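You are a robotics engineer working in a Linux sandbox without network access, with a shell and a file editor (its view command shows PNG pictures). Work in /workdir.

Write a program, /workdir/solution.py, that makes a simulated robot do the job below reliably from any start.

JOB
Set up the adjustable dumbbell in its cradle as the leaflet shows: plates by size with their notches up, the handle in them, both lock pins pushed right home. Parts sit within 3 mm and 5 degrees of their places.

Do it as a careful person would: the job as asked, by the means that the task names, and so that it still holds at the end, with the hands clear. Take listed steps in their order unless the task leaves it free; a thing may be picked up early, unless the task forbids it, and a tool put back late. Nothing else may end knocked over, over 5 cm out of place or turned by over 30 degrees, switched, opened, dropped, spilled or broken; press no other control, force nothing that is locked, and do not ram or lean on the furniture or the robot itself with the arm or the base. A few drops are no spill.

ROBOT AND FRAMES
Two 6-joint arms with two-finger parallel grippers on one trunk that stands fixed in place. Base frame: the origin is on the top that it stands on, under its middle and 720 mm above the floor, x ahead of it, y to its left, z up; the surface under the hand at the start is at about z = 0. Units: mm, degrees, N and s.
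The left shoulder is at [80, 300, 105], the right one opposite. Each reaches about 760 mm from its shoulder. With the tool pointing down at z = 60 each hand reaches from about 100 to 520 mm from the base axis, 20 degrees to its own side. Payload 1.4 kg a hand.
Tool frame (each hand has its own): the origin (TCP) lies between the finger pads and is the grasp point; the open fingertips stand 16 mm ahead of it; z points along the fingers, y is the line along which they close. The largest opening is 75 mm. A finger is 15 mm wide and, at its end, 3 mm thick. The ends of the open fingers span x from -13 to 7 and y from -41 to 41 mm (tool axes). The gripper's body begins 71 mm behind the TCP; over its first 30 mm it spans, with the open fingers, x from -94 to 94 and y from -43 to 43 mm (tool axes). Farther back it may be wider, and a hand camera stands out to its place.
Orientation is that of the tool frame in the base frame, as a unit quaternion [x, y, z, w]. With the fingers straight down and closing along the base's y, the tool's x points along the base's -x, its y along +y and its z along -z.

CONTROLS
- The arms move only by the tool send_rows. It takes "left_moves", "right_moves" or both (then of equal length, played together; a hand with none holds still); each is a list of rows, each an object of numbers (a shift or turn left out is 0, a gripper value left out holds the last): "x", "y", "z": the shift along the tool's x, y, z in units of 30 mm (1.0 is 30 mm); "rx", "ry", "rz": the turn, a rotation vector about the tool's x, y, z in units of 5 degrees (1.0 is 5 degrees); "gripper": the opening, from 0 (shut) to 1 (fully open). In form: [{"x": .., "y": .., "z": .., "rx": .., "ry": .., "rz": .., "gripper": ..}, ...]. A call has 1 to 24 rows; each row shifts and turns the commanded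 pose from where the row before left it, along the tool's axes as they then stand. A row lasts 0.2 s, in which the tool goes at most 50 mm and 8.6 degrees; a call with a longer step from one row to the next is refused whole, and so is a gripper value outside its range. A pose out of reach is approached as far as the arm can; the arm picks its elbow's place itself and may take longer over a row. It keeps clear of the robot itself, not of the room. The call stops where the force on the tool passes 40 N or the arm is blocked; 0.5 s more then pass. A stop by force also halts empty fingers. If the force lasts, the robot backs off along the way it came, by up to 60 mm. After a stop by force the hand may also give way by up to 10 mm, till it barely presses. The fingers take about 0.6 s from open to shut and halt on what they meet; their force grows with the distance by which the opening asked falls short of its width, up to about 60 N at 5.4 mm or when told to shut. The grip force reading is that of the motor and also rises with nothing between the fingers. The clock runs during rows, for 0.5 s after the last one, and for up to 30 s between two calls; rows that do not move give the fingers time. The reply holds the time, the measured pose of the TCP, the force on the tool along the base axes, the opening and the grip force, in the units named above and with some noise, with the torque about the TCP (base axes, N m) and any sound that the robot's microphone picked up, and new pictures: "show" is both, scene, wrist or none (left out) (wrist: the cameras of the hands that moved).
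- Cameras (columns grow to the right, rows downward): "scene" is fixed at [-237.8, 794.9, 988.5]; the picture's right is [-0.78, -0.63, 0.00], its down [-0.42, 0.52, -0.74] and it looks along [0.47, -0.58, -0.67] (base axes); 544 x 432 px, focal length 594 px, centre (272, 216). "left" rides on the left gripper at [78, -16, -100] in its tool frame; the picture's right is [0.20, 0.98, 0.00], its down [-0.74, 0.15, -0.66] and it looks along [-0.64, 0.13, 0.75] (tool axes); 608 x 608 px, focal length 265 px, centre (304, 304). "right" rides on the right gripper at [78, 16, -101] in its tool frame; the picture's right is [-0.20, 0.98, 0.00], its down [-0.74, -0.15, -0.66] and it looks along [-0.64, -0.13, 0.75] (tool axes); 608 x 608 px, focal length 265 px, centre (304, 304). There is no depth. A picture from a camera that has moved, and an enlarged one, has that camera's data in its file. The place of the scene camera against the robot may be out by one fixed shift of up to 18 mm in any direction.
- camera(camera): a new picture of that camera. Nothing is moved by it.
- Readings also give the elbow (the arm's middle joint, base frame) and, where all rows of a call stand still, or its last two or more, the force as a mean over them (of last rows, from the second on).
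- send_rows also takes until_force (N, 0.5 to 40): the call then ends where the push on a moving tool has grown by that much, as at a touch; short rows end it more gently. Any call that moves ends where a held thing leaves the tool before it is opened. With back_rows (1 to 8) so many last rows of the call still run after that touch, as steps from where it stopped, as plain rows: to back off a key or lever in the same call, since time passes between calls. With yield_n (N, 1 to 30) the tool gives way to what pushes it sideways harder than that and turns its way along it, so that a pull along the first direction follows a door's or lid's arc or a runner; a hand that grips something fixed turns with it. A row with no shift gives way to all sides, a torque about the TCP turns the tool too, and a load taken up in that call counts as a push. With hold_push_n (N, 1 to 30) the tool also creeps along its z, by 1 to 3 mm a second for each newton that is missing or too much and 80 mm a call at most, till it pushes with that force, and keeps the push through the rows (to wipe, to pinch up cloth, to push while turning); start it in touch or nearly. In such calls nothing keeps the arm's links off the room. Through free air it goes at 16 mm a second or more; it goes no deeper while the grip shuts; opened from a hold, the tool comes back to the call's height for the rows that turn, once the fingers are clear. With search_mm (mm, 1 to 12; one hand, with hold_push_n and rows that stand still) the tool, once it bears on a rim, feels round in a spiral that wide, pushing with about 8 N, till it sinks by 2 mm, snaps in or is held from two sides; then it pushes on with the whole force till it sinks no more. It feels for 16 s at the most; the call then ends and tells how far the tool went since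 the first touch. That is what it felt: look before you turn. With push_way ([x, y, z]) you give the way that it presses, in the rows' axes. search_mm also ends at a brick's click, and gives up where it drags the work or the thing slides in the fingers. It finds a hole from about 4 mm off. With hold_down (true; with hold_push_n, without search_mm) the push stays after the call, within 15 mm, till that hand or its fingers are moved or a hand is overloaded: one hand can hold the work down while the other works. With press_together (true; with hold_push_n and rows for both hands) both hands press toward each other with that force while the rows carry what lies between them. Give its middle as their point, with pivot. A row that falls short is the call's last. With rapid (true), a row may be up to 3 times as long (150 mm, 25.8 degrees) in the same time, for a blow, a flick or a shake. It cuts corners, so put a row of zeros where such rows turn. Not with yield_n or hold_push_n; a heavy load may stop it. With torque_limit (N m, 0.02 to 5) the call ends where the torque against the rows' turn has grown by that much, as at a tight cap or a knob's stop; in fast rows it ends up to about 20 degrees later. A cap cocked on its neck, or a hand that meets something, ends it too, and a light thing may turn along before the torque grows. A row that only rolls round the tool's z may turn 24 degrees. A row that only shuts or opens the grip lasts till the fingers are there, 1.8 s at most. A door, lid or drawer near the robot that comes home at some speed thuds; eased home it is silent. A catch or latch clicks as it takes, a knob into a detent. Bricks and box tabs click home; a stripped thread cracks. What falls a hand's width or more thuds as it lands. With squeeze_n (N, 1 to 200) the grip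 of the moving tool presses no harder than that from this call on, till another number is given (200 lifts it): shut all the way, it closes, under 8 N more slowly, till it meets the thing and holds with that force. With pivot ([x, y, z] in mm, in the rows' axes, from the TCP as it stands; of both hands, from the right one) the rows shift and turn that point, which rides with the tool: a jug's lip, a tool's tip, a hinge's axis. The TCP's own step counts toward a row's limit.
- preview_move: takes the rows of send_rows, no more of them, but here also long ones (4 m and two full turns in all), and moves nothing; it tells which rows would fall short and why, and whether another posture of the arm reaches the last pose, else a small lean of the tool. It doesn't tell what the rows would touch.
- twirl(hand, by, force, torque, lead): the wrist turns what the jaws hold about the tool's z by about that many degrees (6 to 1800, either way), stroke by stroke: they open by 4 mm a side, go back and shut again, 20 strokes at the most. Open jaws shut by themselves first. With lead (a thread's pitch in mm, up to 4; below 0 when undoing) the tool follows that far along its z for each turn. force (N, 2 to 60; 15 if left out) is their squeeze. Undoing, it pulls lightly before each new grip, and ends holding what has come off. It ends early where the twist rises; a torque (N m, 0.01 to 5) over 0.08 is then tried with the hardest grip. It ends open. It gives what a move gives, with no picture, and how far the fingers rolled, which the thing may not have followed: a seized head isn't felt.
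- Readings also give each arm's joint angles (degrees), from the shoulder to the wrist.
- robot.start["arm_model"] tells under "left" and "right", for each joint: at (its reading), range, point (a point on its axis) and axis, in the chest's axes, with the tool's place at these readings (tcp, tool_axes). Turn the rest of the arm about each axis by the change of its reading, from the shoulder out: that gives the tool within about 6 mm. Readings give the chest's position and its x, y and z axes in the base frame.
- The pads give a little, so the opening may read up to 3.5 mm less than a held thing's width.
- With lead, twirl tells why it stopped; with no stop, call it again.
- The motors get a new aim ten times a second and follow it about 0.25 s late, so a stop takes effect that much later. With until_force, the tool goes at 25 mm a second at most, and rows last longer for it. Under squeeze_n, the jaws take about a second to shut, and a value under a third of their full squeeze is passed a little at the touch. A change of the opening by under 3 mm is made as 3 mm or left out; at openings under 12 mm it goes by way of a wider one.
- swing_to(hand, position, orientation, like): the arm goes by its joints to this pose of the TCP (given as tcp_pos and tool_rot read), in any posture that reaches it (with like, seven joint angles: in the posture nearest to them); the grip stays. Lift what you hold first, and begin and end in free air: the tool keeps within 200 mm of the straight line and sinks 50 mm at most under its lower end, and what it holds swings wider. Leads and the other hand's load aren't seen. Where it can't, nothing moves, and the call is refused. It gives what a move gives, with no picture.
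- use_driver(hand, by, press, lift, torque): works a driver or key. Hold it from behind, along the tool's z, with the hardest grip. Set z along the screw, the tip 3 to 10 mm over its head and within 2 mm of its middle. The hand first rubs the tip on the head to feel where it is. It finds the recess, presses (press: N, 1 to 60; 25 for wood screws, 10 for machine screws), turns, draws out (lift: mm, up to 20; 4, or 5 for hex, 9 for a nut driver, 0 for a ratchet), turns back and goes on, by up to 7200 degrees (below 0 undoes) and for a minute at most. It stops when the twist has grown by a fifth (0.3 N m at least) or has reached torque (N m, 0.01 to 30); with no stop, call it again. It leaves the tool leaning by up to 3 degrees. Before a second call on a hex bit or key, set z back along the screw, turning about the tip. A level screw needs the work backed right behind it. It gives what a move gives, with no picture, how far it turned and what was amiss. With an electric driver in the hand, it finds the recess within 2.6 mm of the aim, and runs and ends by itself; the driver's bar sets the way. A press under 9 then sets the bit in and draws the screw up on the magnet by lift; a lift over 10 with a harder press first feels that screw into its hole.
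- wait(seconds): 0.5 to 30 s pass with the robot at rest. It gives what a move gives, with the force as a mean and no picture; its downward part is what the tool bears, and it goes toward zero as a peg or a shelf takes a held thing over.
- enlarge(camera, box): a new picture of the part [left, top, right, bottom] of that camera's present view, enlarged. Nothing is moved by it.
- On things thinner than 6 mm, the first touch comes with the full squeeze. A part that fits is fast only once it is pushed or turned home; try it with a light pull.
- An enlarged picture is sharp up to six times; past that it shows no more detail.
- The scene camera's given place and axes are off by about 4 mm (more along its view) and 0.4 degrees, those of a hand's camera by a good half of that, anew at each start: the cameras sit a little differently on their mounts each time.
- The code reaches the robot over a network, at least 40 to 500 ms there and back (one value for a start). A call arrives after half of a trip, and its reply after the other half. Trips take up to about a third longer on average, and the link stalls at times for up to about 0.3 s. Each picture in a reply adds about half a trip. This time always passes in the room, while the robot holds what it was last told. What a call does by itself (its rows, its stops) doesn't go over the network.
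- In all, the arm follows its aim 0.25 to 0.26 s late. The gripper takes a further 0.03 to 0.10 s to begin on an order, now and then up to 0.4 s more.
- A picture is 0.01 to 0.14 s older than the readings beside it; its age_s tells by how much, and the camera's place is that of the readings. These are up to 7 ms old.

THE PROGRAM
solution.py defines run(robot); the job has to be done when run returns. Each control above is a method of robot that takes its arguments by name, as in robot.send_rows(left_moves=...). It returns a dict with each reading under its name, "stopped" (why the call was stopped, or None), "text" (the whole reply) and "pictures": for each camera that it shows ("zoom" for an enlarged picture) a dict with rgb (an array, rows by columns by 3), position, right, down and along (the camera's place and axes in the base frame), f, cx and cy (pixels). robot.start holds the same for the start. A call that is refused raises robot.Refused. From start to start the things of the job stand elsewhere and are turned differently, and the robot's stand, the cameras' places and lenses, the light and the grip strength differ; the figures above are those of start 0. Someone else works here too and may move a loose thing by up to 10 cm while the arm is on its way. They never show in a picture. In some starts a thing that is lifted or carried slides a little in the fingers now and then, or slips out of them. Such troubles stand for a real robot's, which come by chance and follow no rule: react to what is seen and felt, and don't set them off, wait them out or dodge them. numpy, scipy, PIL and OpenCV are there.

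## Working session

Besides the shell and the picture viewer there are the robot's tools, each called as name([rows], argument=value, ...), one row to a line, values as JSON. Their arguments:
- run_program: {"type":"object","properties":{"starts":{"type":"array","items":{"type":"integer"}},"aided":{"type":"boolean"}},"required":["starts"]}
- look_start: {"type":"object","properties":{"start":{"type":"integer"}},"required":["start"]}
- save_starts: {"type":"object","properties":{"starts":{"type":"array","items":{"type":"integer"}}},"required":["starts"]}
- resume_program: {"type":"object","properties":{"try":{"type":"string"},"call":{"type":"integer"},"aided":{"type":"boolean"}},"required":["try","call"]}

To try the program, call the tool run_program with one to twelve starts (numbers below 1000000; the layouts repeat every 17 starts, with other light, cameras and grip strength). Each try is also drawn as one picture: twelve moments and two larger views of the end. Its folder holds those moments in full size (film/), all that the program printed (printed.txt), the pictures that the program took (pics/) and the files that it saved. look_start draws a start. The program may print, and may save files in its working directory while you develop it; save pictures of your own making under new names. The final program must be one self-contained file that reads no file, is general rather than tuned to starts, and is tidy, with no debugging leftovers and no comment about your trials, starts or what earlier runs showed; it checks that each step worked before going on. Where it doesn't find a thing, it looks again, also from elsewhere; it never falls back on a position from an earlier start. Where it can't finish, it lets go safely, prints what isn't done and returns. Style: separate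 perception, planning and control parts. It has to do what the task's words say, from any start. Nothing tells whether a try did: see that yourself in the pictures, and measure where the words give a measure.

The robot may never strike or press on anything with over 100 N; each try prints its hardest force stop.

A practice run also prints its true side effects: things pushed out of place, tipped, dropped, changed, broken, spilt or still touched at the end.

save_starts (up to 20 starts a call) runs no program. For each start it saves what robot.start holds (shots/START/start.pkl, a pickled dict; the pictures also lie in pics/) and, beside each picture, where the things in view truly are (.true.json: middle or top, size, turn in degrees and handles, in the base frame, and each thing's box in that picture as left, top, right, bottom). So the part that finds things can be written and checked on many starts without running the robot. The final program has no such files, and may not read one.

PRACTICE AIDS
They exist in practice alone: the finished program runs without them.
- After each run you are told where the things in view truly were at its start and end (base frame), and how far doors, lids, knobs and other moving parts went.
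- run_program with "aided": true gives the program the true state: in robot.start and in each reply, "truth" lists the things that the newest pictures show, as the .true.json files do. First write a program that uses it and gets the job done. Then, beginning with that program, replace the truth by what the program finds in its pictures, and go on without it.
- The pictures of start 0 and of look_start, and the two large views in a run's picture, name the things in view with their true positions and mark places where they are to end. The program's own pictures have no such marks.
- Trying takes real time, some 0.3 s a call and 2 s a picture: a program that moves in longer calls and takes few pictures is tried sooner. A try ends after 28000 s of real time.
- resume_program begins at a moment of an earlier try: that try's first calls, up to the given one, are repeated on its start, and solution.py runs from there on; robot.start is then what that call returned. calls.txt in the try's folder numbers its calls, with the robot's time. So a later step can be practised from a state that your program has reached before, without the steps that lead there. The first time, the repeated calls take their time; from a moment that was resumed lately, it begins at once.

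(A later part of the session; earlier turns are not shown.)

```bash
cd /workdir/dev; cat src/g_steps.py
```

```text
# ---------------------------------------------------------------------------------------------
# Planning: the job's steps. Each one looks before it acts and checks what it has done; after a
# Trouble it is called again, and goes on from the state that things are in.
# ---------------------------------------------------------------------------------------------

PLATE_TOPS = AXIS_HEIGHT + max(PLATE_RADIUS.values())
ATTEMPTS = 8
FREE_SPOTS = [(-10, 265), (-20, 330), (-130, 160)]       # beside the cradle's left end; the right one mirrors them


class Bearings:
    """Finds the cradle and calibrates an arm by several views of it."""

    def __init__(self, work, side):
        self.work, self.side, self.name = work, side, f'find the cradle with the {SIDE_NAMES[side]} hand'

    def carry_out(self):
        work = self.work
        arm = work.use(self.side)
        for lookout in FIRST_LOOKOUTS:
            arm.calibration.restart(np.eye(4))
            work.travel(arm, lookout_pose(lookout, self.side), FULL_OPENING)
            if self.recognise(arm) and self.calibrate(arm):
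                return
        arm.calibration.restart(np.eye(4))
        work.busy.discard(arm)
        raise Trouble('the cradle was not found')

    def recognise(self, arm):
        view = arm.look()
        for guess in likely_poses(Evidence(view, CRADLE, []), WORK_AREA[::3], 2):
            arm.calibration.restart(CRADLE.plainest(guess))
            arm.place_view(view)
            if arm.orient(view, CRADLE.shape, least=0.42):
                return True
        return False

    def calibrate(self, arm):
        good = 0
        for lookout in [((-20, 60, 115), -20, 15), ((-20, 110, 145), -80, 20), ((20, 140, 145), 15, 20)]:
            self.work.go(arm, lookout_pose(lookout, self.side))
            good += arm.orient(arm.look(), CRADLE.shape, least=0.4)
        return good >= 2

    def abandon(self):
        """Nothing is held yet."""


class Fitting:
    """One part's way to its place. A subclass tells how it is grasped, lifted, put in, looked at and mended."""

    def __init__(self, work, name, kind, sides, place):
        self.work, self.name, self.kind, self.sides, self.place = work, name, kind, sides, place
        self.side, self.thing, self.rest = sides[0], None, None

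    @property
    def arm(self):
        return self.work.arms[self.side]

    @property
    def off(self):
        """How far the thing is from its place, as a twist."""
        return to_twist(inv(self.place) @ self.thing.pose)

    def is_in(self):
        return (np.abs(self.off) < self.MENDABLE).all()

    def carry_out(self):
        work = self.work
        if work.hold and work.hold.grasp is not self.grasp:
            work.set_down(self.rest)
        if work.lost:
            work.search()
        if self.thing not in work.loose:
            self.thing = work.find(self.kind, self.sides, self.LOOKOUT)
        if not work.hold and not self.is_in():
            self.fetch()
        if work.hold:
            self.lift()
            self.put_in()
        self.check()

    def fetch(self):
        """Takes the thing in the usual grasp; one that lies wrong for that is first put right."""
        work, thing = self.work, self.thing
        arm = work.use(self.side)
        for _ in range(3):
            if not thing.strayed or thing.pose[2, 2] > 0.975 and work.room(arm, thing, self.grasp, thing.pose) > -2:
                return work.pick(arm, thing, self.grasp)
            grasp, self.rest = work.plan_regrasp(arm, thing, self.other_grasps, self.rests())
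            work.pick(arm, thing, grasp)
            work.set_down(self.rest)
        raise Trouble(f'the {self.kind.name} still lies wrong')

    def check(self):
        """Mends what is off, then counts the thing as part of the cradle."""
        work, thing = self.work, self.thing
        for _ in range(4):
            fit = self.inspect()
            thing.pose = fit.pose
            if fit.support < 0.25 or not self.is_in():
                work.lose(thing, 'does not show at its place')
            if (np.abs(self.off) < self.TOLERANCE).all():
                work.loose.remove(thing)
                work.cradle = work.cradle.joined(self.kind.shape, self.place)
                return
            self.mend()
        raise Trouble(f'the {self.kind.name} does not sit right')

    def abandon(self):
        """Puts down whatever is still in the hand."""
        hold = self.work.hold
        if hold:
            if hold.grasp is self.grasp:
                self.lift()
            self.work.set_down(self.work.plan_rest(hold.arm, hold.thing, [hold.grasp], self.rests())[1])

    def on_free_spots(self, height, turns):
        return [shift(x, self.side * y, height) @ T for x, y in FREE_SPOTS for T in turns]


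class PlateFitting(Fitting):
    LOOKOUT = 'behind'
    TOLERANCE, MENDABLE = [3, 3, 3, 4, 3.5, 4], [9, 5, 9, 8, 22, 8]

    def __init__(self, work, colour, end, slot):
        name = f'seat a {colour} plate in slot {slot + 1} of the {SIDE_NAMES[end]} end'
        place = shift(0, end * (FIRST_DIVIDER + SLOT_PITCH * (slot + 0.5)), AXIS_HEIGHT)
        super().__init__(work, name, PLATES[colour], [end], place)
        self.radius = radius = PLATE_RADIUS[colour]
        self.grasp = Grasp(hand_pose((-19, 0, radius - 12), 0, 20), PLATE_THICKNESS, 27, (137 - 2 * radius, 20), 0)
        # The fingers must stay above the outer neighbour, so the plate drops the last bit by itself.
        self.drop = 2 if slot == 5 else 8 if slot == SLOTS[colour][0] else 14

    @cached_property
    def other_grasps(self):
        """By the faces, anywhere round the rim; or across one prong, with a finger in the notch."""
        radius, prong = self.radius, self.radius - NOTCH_HALF
        faces = [Grasp(turn(y=angle) @ hand_pose((0, 0, radius - 16), yaw, pitch), PLATE_THICKNESS, opening)
                 for opening, pitch, yaw, angle in product((27, 19), (10, -15, 35), (0, 180), range(45, 360, 45))]
        prongs = []
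        for lean, way, face, side in product((35, 20, 0, 55, 72, 88, -20), (1, -1), EITHER_WAY, (1, -1)):
            tip = side * (radius - prong / 2), -0.2 * radius, 7 * abs(np.sin(lean * RAD)) - 4.5
            place = face @ turn(x=-90) @ hand_pose(tip, 90 * way, -way * lean)
            prongs.append(Grasp(place, prong, prong + (14 if lean < 60 else 9)))
        return faces + prongs

    def rests(self):
        """Best notch up; else ever nearer to that, or flat with the notch towards the robot."""
        yaws = [turn(z=yaw) @ way for yaw in (0, 25, -25) for way in EITHER_WAY]
        upright = [self.on_free_spots(self.radius, [yaw @ turn(y=roll * sign) for yaw in yaws for sign in {1, -1}])
                   for roll in (0, 45, 90)]
        flat = [turn(z=yaw) @ turn(x=90) @ way for yaw in (-90, -135, -45) for way in EITHER_WAY]
        return upright + [self.on_free_spots(PLATE_THICKNESS / 2, flat)]

    def sight_face(self):
        """The plate over its end of the cradle, as the other hand sees it."""
        work, thing = self.work, self.thing
        view = work.observe(work.arms[-self.side], box_corners((0, thing.pose[1, 3], 90), (110, 40, 100)))
        cov = spread(6, 0.7, 6, 0.3, 10, 0.3)
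        return sight(view, self.kind.shape, thing.pose, cov, work.around(thing) + self.arm.fingers)

    def measure(self, both_hands):
        """Measures anew how the held plate lies: its face by the other hand, its edge by the holding one."""
        work, hold = self.work, self.work.hold
        face = self.sight_face() if both_hands else None
        view = work.observe(self.arm, np.r_[box_corners((0, hold.pose[1, 3], DIVIDER_TOP), (58, 30, 0)),
                                            box_corners(hold.pose[:3, 3], (40, 8, 40))])
        slack = 0.7
        if face:
            hold.note(face.pose if face.support > 0.3 else hold.pose)
            slack = 0.7 if face.support > 0.3 else 3
        cov = spread(slack, 1.5, slack, 0.2, slack, 0.2)
        fit = sight(view, self.kind.shape, hold.pose, cov, work.around(self.thing), 0.4)
        if fit.support > 0.22:
            self.arm.calibration.learn_pad_plane(apply(inv(view.pose), fit.pose[:3, 3]))
        hold.note(fit.pose if fit.support > 0.22 else hold.pose)

    def bring(self, height, aside, both_hands=False, **options):
        """Aims the plate at a pose over its place; returns by how much it misses that."""
        self.work.carry(shift(0, aside, height) @ self.place, **options)
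        self.measure(both_hands)
        return self.off - [0, aside, height, 0, 0, 0]

    @property
    def carrying_height(self):
        return PLATE_TOPS + 10 + 1.05 * self.radius

    def lift(self):
        here = self.thing.pose
        self.work.carry(shift(z=25) @ here, at_height(levelled(here), self.carrying_height), pace=20)

    def put_in(self):
        work, place, arm = self.work, self.place, self.arm
        hover = DIVIDER_TOP + self.radius - AXIS_HEIGHT + 8
        work.carry(at_height(shift(y=-4 * self.side) @ place, self.carrying_height) @ turn(y=-12))
        work.carry(shift(0, -4 * self.side, hover + 14) @ place, pace=15)
        self.measure(both_hands=True)
        for aside in (0, 0, 2, -2, 4, -4):
            for k in range(4):
                off = self.bring(hover - 2 * k, aside, pace=6)
                if abs(off[0]) < 2.5 and abs(off[1]) < 0.7:
                    break
            if self.bring(self.drop, aside, both_hands=True, pace=5, free=False)[2] < 4.5:
                break
            work.carry(shift(0, aside, hover + 8) @ place, pace=8)
        else:
            raise Trouble(f'the {self.kind.name} does not go into its slot')
        work.release(16)
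        self.thing.pose, self.thing.strayed = place, False
        work.go(arm, at_height(arm.tool, 150), pace=15)

    def inspect(self):
        return self.sight_face()

    def mend(self):
        """Rolls a plate that hangs askew in its seat back, with the shut fingertips in its notch."""
        work, arm = self.work, self.arm
        x, _, z = apply(self.thing.pose, [0, 0, self.radius - 9])

        def tip(x, height):
            return hand_pose((x, self.place[1, 3], z + height), 0, 15)
        work.travel(arm, tip(x, 30), 0)
        for height in (14, 0):
            work.observe(arm)
            work.go(arm, tip(x, height), pace=5, free=height > 0)
        work.go(arm, tip(-3.5 * np.sign(x), 0), pace=3, free=False)
        work.go(arm, tip(0, 0), tip(0, 40), pace=6)


class HandleFitting(Fitting):
    LOOKOUT = 'middle'
    TOLERANCE, MENDABLE = [3, 3, 3.5, 3, 4, 3], [5, 5, 5, 4, 6, 4]
    CARRYING_HEIGHT = PLATE_TOPS + COLLAR_RADIUS + 15

    def __init__(self, work):
        super().__init__(work, 'lay the handle in the plates', HANDLE, [RIGHT, LEFT], shift(z=AXIS_HEIGHT))
        self.other_grasps = [Grasp(hand_pose((0, 0, 0), yaw, 8, tilt) @ shift(z=FINGERTIP - 3), 28, 60)
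                             for tilt in (0, 20, -20) for yaw in (90, -90)]
        self.grasp, self.seen = None, None

    def rests(self):
        return [[shift(x, 0, COLLAR_RADIUS) @ way for x in (-140, -170) for way in EITHER_WAY]]

    def fetch(self):
        self.side = LEFT if (inv(self.work.arms[RIGHT].calibration.base) @ self.thing.pose)[1, 3] > 70 else RIGHT
        self.grasp = Grasp(hand_pose((0, 0, 0), -90 * self.side, 8, 16) @ shift(z=FINGERTIP - 3), 28, 60, (100, 50), 0)
        super().fetch()

    def lift(self):
        self.work.carry(at_height(levelled(self.thing.pose), self.CARRYING_HEIGHT), pace=12)

    def measure(self):
        """Along its axis the holding hand sees the handle better, across it the other hand does."""
        work, thing = self.work, self.thing
        work.look_at_held(spread(1, 1, 1, 3, 1, 1))
        view = work.observe(work.arms[-self.side])
        cov = spread(2, 2, 1.5, 0.7, 1, 0.7)
        fit = sight(view, HANDLE.shape, thing.pose, cov, work.around(thing) + self.arm.fingers, 0.45)
        self.seen = to_twist(inv(self.place) @ fit.pose) if fit.support > 0.28 else self.off
        self.seen[1] += 0.7 * (self.off[1] - self.seen[1])

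    def bring(self, height, aside=0.0, **options):
        """Moves the handle by as much as it was last seen to be off; returns whether it got down that far."""
        correction = shift(0, aside, height) @ self.place @ inv(self.place @ from_twist(self.seen))
        self.work.go(self.arm, correction @ self.arm.tool, **options)
        self.measure()
        return self.seen[2] < height + 4.5

    def steer(self, height, across, along, aside=0.0):
        for k in (3, 2, 1, 0):
            if not self.bring(height + k, aside, pace=6) and self.seen[2] > height + 10:
                return False
            if abs(self.seen[0]) + abs(self.seen[5]) * RAD * 160 < across and abs(self.seen[1] - aside) < along:
                break
        return True

    def put_in(self):
        work, arm = self.work, self.arm
        work.look_at_held(spread(2, 2, 2, 3, 3, 2))
        work.travel(work.arms[-self.side], hand_pose((0, -self.side * 235, 215), 90 * self.side, 35, 18), FULL_OPENING)
        work.carry(at_height(self.place, self.CARRYING_HEIGHT), pace=15)
        self.measure()
        if not (self.steer(98, 4, 1.2) and self.steer(78, 4, 2) and self.steer(64, 1.8, 2)):
            raise Trouble('the handle does not pass the plates')
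        for aside in (0, 0, 0, 1, -1, 2, -2):
            if not self.steer(28, 3, 0.7, aside):
                raise Trouble('the handle does not go into the notches')
            if self.bring(10, aside, pace=5, free=False):
                break
        else:
            raise Trouble('the handle does not go down between the dividers')
        self.bring(-4, pace=5, free=False)
        if self.seen[2] > 4:
            raise Trouble('the handle does not go down into its seats')
        work.release(45)
        self.thing.pose, self.thing.strayed = self.place, False
        work.go(arm, shift(z=100) @ arm.tool, pace=15)

    def inspect(self):
        view = self.work.observe(self.arm)
        return sight(view, HANDLE.shape, self.place, spread(2, 1, 3, 1, 3, 1), self.work.around(self.thing))

    def mend(self):
        self.fetch()
        self.lift()
        self.put_in()


class PinFitting(Fitting):
    LOOKOUT = 'before'
    TOLERANCE, MENDABLE = [3, 2.2, 3, 5, 180, 5], [6, PIN_LENGTH + 20, 6, 8, 180, 8]

    def __init__(self, work, end):
        face = FIRST_DIVIDER + SLOT_PITCH * 5.5 + PLATE_THICKNESS / 2
        super().__init__(work, f'push the {SIDE_NAMES[end]} lock pin home', PIN, [end],
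                         turn(z=90 - 90 * end) @ shift(0, face, AXIS_HEIGHT - HOLE_DROP))
        self.grasp = Grasp(hand_pose((0, 15.5, 0), 90, -34) @ shift(z=5), 2 * KNOB_RADIUS, 50, (90, 45, 15), 0)
        self.other_grasps = [Grasp(hand_pose((0, 11, -6), yaw, pitch), 2 * KNOB_RADIUS, 45)
                             for pitch in (10, -15, 30) for yaw in (90, -90)]

    def rests(self):
        yaws = [turn(z=90 - 90 * self.side + yaw) for yaw in (0, 25, -25, 90, -90)]
        return [[shift(x, self.side * y, KNOB_RADIUS) @ yaw for x, y in ((-10, 330), (-180, 300)) for yaw in group]
                for group in (yaws[:3], yaws[3:])]

    def lift(self):
        if self.is_in():
            self.work.carry(self.place @ shift(y=PIN_LENGTH + 25), pace=6, free=False)
        self.work.carry(shift(z=48) @ levelled(self.thing.pose), pace=10)

    @property
    def tip(self):
        """Where the pin's tip is from the mouth of its hole."""
        return apply(inv(self.place) @ self.thing.pose, [0, -PIN_LENGTH, 0])

    def measure(self):
        """Takes the pin over the bare bench, where its outline shows well, and measures how it is held."""
        work = self.work
        work.carry(self.place @ shift(-55 * self.side, PIN_LENGTH + 60, 20), pace=15)
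        view = work.observe(self.arm)
        view.dull(apply(inv(view.pose) @ self.thing.pose, box_corners((0, -65, 0), (14, 57, 0))))
        work.look_at_held(spread(2, 3, 3, 1.5, 0.1, 1.5), view)

    def sight_hole(self, view):
        """Where the hole shows in the plate's face, from where it should be; None if it doesn't show."""
        plate = (PLATES['red'].blocks, self.place @ shift(0, -PLATE_THICKNESS / 2, HOLE_DROP))
        fit = sight(view, HOLE, self.place, spread(2, 0.05, 2, 0.05, 0.05, 0.05), [plate, (PIN.shape, self.thing.pose)])
        return (inv(self.place) @ fit.pose)[:3, 3] if fit.support > 0.45 and fit.count > 30 else None

    def bring(self, depth, aim, **options):
        """Takes the tip to a point on the plate's face and this much deeper, and looks."""
        self.work.carry(self.place @ shift(aim[0], PIN_LENGTH - depth, aim[2]), **options)
        return self.work.observe(self.arm)

    def enter(self):
        """Feels for the hole with the tip; returns the aim at which it went in."""
        hole, correction = np.zeros(3), np.zeros(3)
        for _ in range(5):
            self.measure()
            self.bring(-15, (0, 0, 22), pace=12)
            for depth in (-10, -8, -6.5, -5):
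                seen = self.sight_hole(self.bring(depth, hole + correction, pace=5))
                hole = hole if seen is None else seen
                if depth > -10 and np.linalg.norm((self.tip - hole - correction)[::2]) < 1.2:
                    break
            view = self.bring(12, hole + correction, pace=4, free=False)
            if self.tip[1] < -7:
                return hole + correction
            # The tip now lies on the face, so the line of sight through it tells where it truly is.
            eye, seen = (inv(self.place) @ view.pose)[:3, 3], self.sight_hole(view)
            touched = eye + (self.tip - eye) * eye[1] / (eye[1] - self.tip[1])
            hole, correction = hole if seen is None else seen, np.clip(self.tip - touched, -6, 6)
            self.bring(-20, hole + correction, pace=8)
        raise Trouble('the pin does not find its hole')

    def put_in(self):
        work, arm = self.work, self.arm
        work.cradle = work.cradle.joined(HOLE, self.place)
        if self.thing.strayed:
            work.travel(arm, self.place @ shift(0, PIN_LENGTH + 60, 20) @ inv(work.hold.inhand))
        aim = self.enter()
        for depth in (40, 70, PIN_LENGTH):
            self.bring(depth, aim, pace=5, free=False)
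            if self.tip[1] > 22 - depth:
                raise Trouble('the pin sticks in its hole')
        for push in (5, 10):
            arm.bear(work.hold.inhand[:3, 3], (0, self.side * push, 0))
            self.bring(PIN_LENGTH, aim, pace=5, free=False)
        work.release(34)
        self.thing.pose, self.thing.strayed = self.place, False
        self.back_off()

    def back_off(self):
        tool = self.arm.tool
        self.work.go(self.arm, shift(y=self.side * 12) @ tool, shift(0, self.side * 25, 25) @ tool, pace=6)

    def inspect(self):
        view = self.work.observe(self.arm, apply(self.place, box_corners((0, 0, 0), (45, 45, 30))))
        return sight(view, PIN.shape, self.thing.pose, spread(0.7, 4, 0.7, 0.5, 0.1, 0.5), self.work.around(self.thing))

    def mend(self):
        """Pushes the pin further in, with the shut fingertips on its knob."""
        work, arm = self.work, self.arm

        def tip(gap):
            return self.place @ hand_pose((0, KNOB_LENGTH + 6 + gap, -4), 90, -34)
        work.travel(arm, tip(self.off[1] + 12), 0)
        work.observe(arm)
        work.go(arm, tip(0), pace=4, free=False)
        arm.bear((0, 0, FINGERTIP), (0, self.side * 12, 0))
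        try:
            work.go(arm, tip(0), pace=4, free=False)
        finally:
            arm.bear()
        self.back_off()


def job_steps(work):
    """The leaflet's steps, in their order."""
    bearings = [Bearings(work, side) for side in SIDE_NAMES]
    plates = [PlateFitting(work, colour, end, slot) for colour in PLATES for end in SIDE_NAMES for slot in SLOTS[colour]]
    return [*bearings, *plates, HandleFitting(work), *[PinFitting(work, end) for end in SIDE_NAMES]]


def attempt(robot, action):
    for _ in range(ATTEMPTS):
        try:
            action()
            return True
        except (Trouble, robot.Refused) as trouble:
            print(f'Trouble: {trouble}.')
    return False


def run(robot):
    work = Workplace(robot)
    steps = job_steps(work)
    while steps and attempt(robot, steps[0].carry_out):
        steps.pop(0)
    if steps:
        attempt(robot, steps[0].abandon)
    attempt(robot, work.clear_hands)
    print('Not done: ' + '; '.join(step.name for step in steps) + '.' if steps else 'The dumbbell is set up.')
```

```bash
cd /workdir/dev; cat src/f_workplace.py
```

```text
# ---------------------------------------------------------------------------------------------
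# Planning: what is known of the things, and the skills that all steps share.
# ---------------------------------------------------------------------------------------------

TRAVEL_HEIGHT = 142.0            # of the lowest part of a hand and its load, clear of all plates
WORK_AREA = np.mgrid[60:540:4, -520:521:4].reshape(2, -1).T.astype(float)     # in the base frame
# Where a hand looks from, as (fingertips, yaw, pitch) for the left hand; the right one mirrors them.
FIRST_LOOKOUTS = [((345, 110, 150), 0, 15), ((345, 210, 150), 0, 15), ((270, 110, 150), 0, 15),
                  ((420, 150, 150), 0, 22), ((345, 330, 150), 0, 15), ((190, 200, 150), 0, 15)]      # base frame
LOOKOUTS = dict(behind=((90, 275, 165), 0, 22), far_behind=((100, 370, 165), 10, 25), beside=((10, 260, 160), 0, 15),
                before=((-100, 270, 150), 0, 12), middle=((-130, 70, 150), -60, 12), near=((-190, 150, 150), -30, 15),
                over=((60, 70, 175), -20, 25), across=((-70, 300, 155), -70, 15), outside=((-90, 380, 160), 10, 15))
SEARCH_LOOKOUTS = [((-20, 0, 165), 0, 22), ((0, 50, 165), -45, 24), ((0, -50, 165), 45, 24),       # round a place
                   ((55, 0, 175), 0, 22), ((-110, 0, 160), 0, 18), ((0, 150, 165), -20, 22), ((0, -150, 165), 20, 22)]


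class Trouble(Exception):
    """A step did not go as meant."""


def hand_pose(tip, yaw=0.0, pitch=0.0, tilt=0.0):
    """The tool's pose by its fingertips. Pitch points them away from the camera, tilt away from the robot."""
    down = pose(R=np.diag([-1.0, 1.0, -1.0]))
    return shift(*tip) @ turn(y=-tilt) @ turn(z=yaw) @ turn(y=-pitch) @ down @ shift(z=-FINGERTIP)


def lookout_pose(lookout, side):
    (x, y, z), yaw, pitch = lookout
    return hand_pose((x, side * y, z), side * yaw, pitch)


class Thing:
    def __init__(self, kind, place):
        self.kind, self.pose = kind, place
        self.strayed = False         # it has fallen or been moved, and may lie in any way
        self.missed = []             # the grasps that have failed on it


class Grasp:
    """The tool's pose on a thing. The hand stops to look at these heights over a place this far back from it."""

    def __init__(self, place, width, opening, heights=(70, 0), back=30):
        self.pose, self.width, self.opening, self.heights, self.back = place, width, opening, heights, back

    def tool(self, place, height=None):
        """The tool's pose on a thing at this place, or at a height on the way there."""
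        return place @ self.pose if height is None else shift(z=height) @ place @ self.pose @ shift(z=-self.back)


class Hold:
    """A thing in a hand, and its pose in the tool's frame."""

    def __init__(self, arm, thing, grasp):
        self.arm, self.thing, self.grasp = arm, thing, grasp
        self.note(thing.pose)

    @property
    def pose(self):
        return self.arm.tool @ self.inhand

    def note(self, place):
        """Takes over a measured pose; a plate held by its faces always lies flat between the pads."""
        self.inhand = inv(self.arm.tool) @ place
        if self.grasp.width == PLATE_THICKNESS:
            y, z = np.sign(self.inhand[:3, 1]) * [0, 1, 0], self.inhand[:3, 2] * [1, 0, 1]
            z /= np.linalg.norm(z)
            self.inhand = pose(self.inhand[:3, 3] * [1, 0, 1], np.c_[np.cross(y, z), y, z])
        self.thing.pose = self.pose


class Workplace:
    def __init__(self, robot):
        self.arms = {sign: Arm(robot, sign) for sign in SIDE_NAMES}
        self.cradle = CRADLE.shape       # with all that has been put into it
        self.loose, self.lost, self.holders = [], [], []
        self.hold = None
        self.busy = set()                # the arms that are not parked

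    # Moving

    def held_by(self, arm):
        return self.hold if self.hold and self.hold.arm is arm else None

    def go(self, arm, *stops, **options):
        stopped = None if arm.move(*stops, **options) else arm.stopped
        if self.held_by(arm):
            self.hold.thing.pose = self.hold.pose
            self.check_grip()
        if stopped:
            raise Trouble(f'the {arm.side} arm did not get there ({stopped})')

    def carry(self, *places, **options):
        """Takes the held thing through these poses."""
        self.go(self.hold.arm, *[place @ inv(self.hold.inhand) for place in places], **options)

    def aloft(self, arm, tool):
        """This pose of the tool, raised if need be till the hand and its load pass over everything."""
        hold = self.held_by(arm)
        bodies = [(PALM, tool), *finger_bodies(tool, arm.width)]
        bodies += [(hold.thing.kind.shape, tool @ hold.inhand)] if hold else []
        return shift(z=max(0, TRAVEL_HEIGHT - lowest(bodies))) @ tool

    def travel(self, arm, goal, opening=None):
        """Takes a hand up, across and down to the goal."""
        self.busy.add(arm)
        stops = [self.aloft(arm, T) for T in arm.way(self.aloft(arm, arm.tool), self.aloft(arm, goal))]
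        pace = 18 if self.held_by(arm) else 30
        if stops[0][2, 3] > arm.tool[2, 3] + 25:
            self.go(arm, stops.pop(0), pace=pace * 2 / 3)
        self.go(arm, *stops, goal, pace=pace, opening=None if self.held_by(arm) else opening)

    def park(self, arm):
        """Takes a hand up out of the way, to where it overlooks the cradle's other end."""
        self.travel(arm, hand_pose((-20, arm.sign * 170, 230), -60 * arm.sign, 55, 20), FULL_OPENING)
        self.busy.discard(arm)
        self.observe(arm)

    def clear_hands(self):
        for arm in list(self.busy):
            self.park(arm)

    def use(self, side):
        """The arm of this side, with the other one out of its way."""
        if self.arms[-side] in self.busy:
            self.park(self.arms[-side])
        return self.arms[side]

    # Looking

    def bodies(self, but=None):
        return [(thing.kind.shape, thing.pose) for thing in self.loose if thing is not but]

    def around(self, thing=None):
        """All that may hide the thing."""
        return [(self.cradle, np.eye(4)), *self.bodies(thing), *(self.holders if thing and thing.strayed else [])]

    def observe(self, arm, points=None):
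        view = arm.look(points)
        arm.orient(view, self.cradle, self.bodies() + self.arms[-arm.sign].fingers)
        return view

    def look_from(self, side, tool):
        self.travel(self.use(side), tool, FULL_OPENING)
        return self.observe(self.arms[side])

    def take_stock(self, side, view, kinds):
        """Notes the things of these kinds that stand laid out in the view and are not known yet."""
        places = apply(self.arms[side].calibration.base, np.c_[WORK_AREA, np.zeros(len(WORK_AREA))])[:, :2]
        places = places[(np.abs(places) > [60, 178]).any(1)]
        for kind in kinds:
            for place in find_all(view, kind, places, self.around()):
                if all(np.linalg.norm(place[:2, 3] - thing.pose[:2, 3]) > 15 for thing in self.loose):
                    self.loose.append(Thing(kind, levelled(kind.plainest(place))))
                    self.holders += [(kind.holder, at_height(levelled(place), 0))] if kind.holder else []

    def find(self, kind, sides, first):
        """A thing of the kind on one of these sides; looks from the named lookout first, then from all."""
        def known():
            things = [thing for thing in self.loose
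                      if thing.kind is kind and any(side * thing.pose[1, 3] > -60 for side in sides)]
            return min(things, key=lambda thing: (not thing.strayed, abs(thing.pose[1, 3])), default=None)
        for side, name in product(sides, sorted(LOOKOUTS, key=lambda name: name != first)):
            if not known():
                view = self.look_from(side, lookout_pose(LOOKOUTS[name], side))
                self.take_stock(side, view, PLATES.values() if kind in PLATES.values() else [kind])
        if not known():
            self.lose(Thing(kind, lookout_pose(LOOKOUTS[first], sides[0])), 'was not found')
        return known()

    def lose(self, thing, why):
        """Notes that a thing has to be searched for, and gives up this go."""
        self.loose = [other for other in self.loose if other is not thing]
        self.lost.append(thing)
        thing.strayed = True
        raise Trouble(f'the {thing.kind.name} {why}')

    def search(self):
        """Looks from ever more places for what has got lost, and for what that may have knocked over."""
        near = self.lost[0].pose[:3, 3]
        side = LEFT if near[1] > 0 else RIGHT
        goals = [shift(min(near[0], 105), near[1]) @ lookout_pose(lookout, side) for lookout in SEARCH_LOOKOUTS]
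        goals += [lookout_pose(lookout, side) for lookout in LOOKOUTS.values()]
        views = []
        for goal in goals:
            views.append(self.look_from(side, goal))
            if len(views) == 3:
                self.recount(views, near)
            for thing in self.lost[:] if len(views) >= 3 else []:
                place = find_stray(views[-5:], thing.kind, thing.pose[:3, 3], self.around(thing))
                if place is not None:
                    thing.pose = place
                    self.lost.remove(thing)
                    self.loose.append(thing)
            if not self.lost:
                break
        self.lost.clear()

    def recount(self, views, near):
        """Measures the things near a place anew; those that no longer show where they stood count as lost."""
        for thing in [thing for thing in self.loose if np.linalg.norm(thing.pose[:2, 3] - near[:2]) < 200]:
            evidences = [Evidence(view, thing.kind, self.around(thing), True) for view in views]
            place = confirm_stray(evidences, thing.pose, self.around(thing))
            if place is not None and angle_between(place, thing.pose) < 10:
                thing.pose = pose(place[:3, 3], thing.pose[:3, :3])
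            elif place is not None or mean_evidence(evidences, thing.pose)[0] < 0:
                with suppress(Trouble):
                    self.lose(thing, 'has been knocked')

    def follow_up(self, arm, thing, slack):
        """Looks again at a thing that the hand is coming to."""
        place = find_near(self.observe(arm), thing.kind, thing.pose, slack, self.around(thing), thing.strayed)
        if place is None or np.linalg.norm(place[:2, 3] - thing.pose[:2, 3]) > 6 * slack:
            self.lose(thing, 'is not where it was')
        if thing.strayed:
            thing.pose = place
        elif thing.kind in PLATES.values() and abs(heading(inv(thing.pose) @ place)) < 5:
            thing.pose = pose(place[:3, 3], thing.pose[:3, :3])      # edge on, a plate's turn shows poorly
        else:
            thing.pose = levelled(place)

    # Holding

    def pick(self, arm, thing, grasp):
        """Comes to a thing by stages, looking at each, and grips it."""
        self.travel(arm, grasp.tool(thing.pose, grasp.heights[0]), grasp.opening)
        self.follow_up(arm, thing, 5)
        thing.missed.append(grasp)
        for height in grasp.heights[1:]:
            self.go(arm, grasp.tool(thing.pose, height), pace=12)
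            self.follow_up(arm, thing, 2)
        if grasp.back:
            self.go(arm, grasp.tool(thing.pose) @ shift(z=-grasp.back / 3), pace=6)
            self.follow_up(arm, thing, 2)
            self.go(arm, grasp.tool(thing.pose), pace=4, free=False)
            arm.relax()
        else:
            self.go(arm, grasp.tool(thing.pose), pace=10)
        arm.grip(0)
        if abs(arm.width - grasp.width + 1) > 3:
            arm.grip(grasp.opening)
            self.go(arm, arm.tool @ shift(z=-grasp.back), pace=8)
            self.lose(thing, 'was missed by the grip')
        thing.missed.clear()
        self.hold = Hold(arm, thing, grasp)
        arm.bear(self.hold.inhand[:3, 3], (0, 0, -thing.kind.weight))

    def check_grip(self):
        hold = self.hold
        if hold.arm.stopped:
            hold.arm.grip(0)
        if hold.arm.width < hold.grasp.width - 5:
            self.hold = None
            hold.arm.bear()
            self.lose(hold.thing, 'slipped out of the fingers')

    def look_at_held(self, cov, view=None):
        """Measures anew how the held thing lies in the fingers."""
        hold = self.hold
        view = view or self.observe(hold.arm)
        fit = sight(view, hold.thing.kind.shape, hold.pose, cov, self.around(hold.thing), enough=0.42)
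        hold.note(fit.pose if fit.support > 0.25 else hold.pose)

    def release(self, opening):
        """Lets go of the held thing, with no push left on it."""
        arm = self.hold.arm
        arm.bear()
        arm.relax()
        arm.grip(opening)
        self.hold = None

    def set_down(self, rest):
        """Stands or lays the held thing on the bench in this pose."""
        hold = self.hold
        arm, thing = hold.arm, hold.thing
        self.travel(arm, shift(z=45) @ rest @ inv(hold.inhand))
        for height, doubt in ((20, 3), (8, 1)):
            self.look_at_held(spread(doubt, doubt))
            self.carry(shift(z=height) @ rest, pace=8)
        self.carry(shift(z=-4) @ rest, pace=4, free=False)
        self.release(hold.grasp.opening)
        thing.pose, thing.strayed = thing.kind.plainest(shift(*(hold.pose - rest)[:2, 3]) @ rest), True
        self.go(arm, arm.tool @ shift(z=-40), pace=6)

    # Choosing grasps

    def obstacles(self, arm, thing):
        other = self.arms[-arm.sign]
        return [(self.cradle, np.eye(4)), (LEAFLET_ROOM, np.eye(4)), (PALM, other.tool), *other.fingers,
                *self.bodies(thing), *self.holders]

    def room(self, arm, thing, grasp, place):
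        """The least gap that the hand leaves on its way to the thing at this place; -inf if it can't get there."""
        tool = grasp.tool(place)
        way = [tool @ shift(z=-4), tool @ shift(z=-15), grasp.tool(place, 0), grasp.tool(place, 40)]
        too_low = lowest([(PALM, tool)]) < 7 or lowest(finger_bodies(way[0], grasp.opening)) < 0
        if tool[2, 2] > -0.42 or too_low or not (arm.reaches(tool) and arm.reaches(way[-1])):
            return -np.inf
        obstacles = self.obstacles(arm, thing)
        return min(min(gap(finger_bodies(T, grasp.opening), obstacles), gap([(PALM, T)], obstacles) - 5) for T in way)

    def plan_rest(self, arm, thing, grasps, rests):
        """The first of these grasps that can put the thing down, in a pose from the earliest group of rests."""
        obstacles = self.obstacles(arm, thing)
        for group in rests:
            group = [rest for rest in group if gap([(thing.kind.shape, shift(z=WIDE_GAP) @ rest)], obstacles) > 10]
            for grasp, rest in product(grasps, group):
                if self.room(arm, thing, grasp, rest) > 1:
                    return grasp, rest
        raise Trouble(f'there is no way to take the {thing.kind.name} and put it down')

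    def plan_regrasp(self, arm, thing, grasps, rests):
        """Plans with the grasps that leave ample room, and with tighter ones only where there are none."""
        rooms = {grasp: self.room(arm, thing, grasp, thing.pose) for grasp in grasps if grasp not in thing.missed}
        for least in (6, 3, 1):
            with suppress(Trouble):
                return self.plan_rest(arm, thing, [grasp for grasp in rooms if rooms[grasp] > least], rests)
        usable = sorted((grasp for grasp in rooms if rooms[grasp] > -4), key=rooms.get, reverse=True)
        return self.plan_rest(arm, thing, usable, rests)
```

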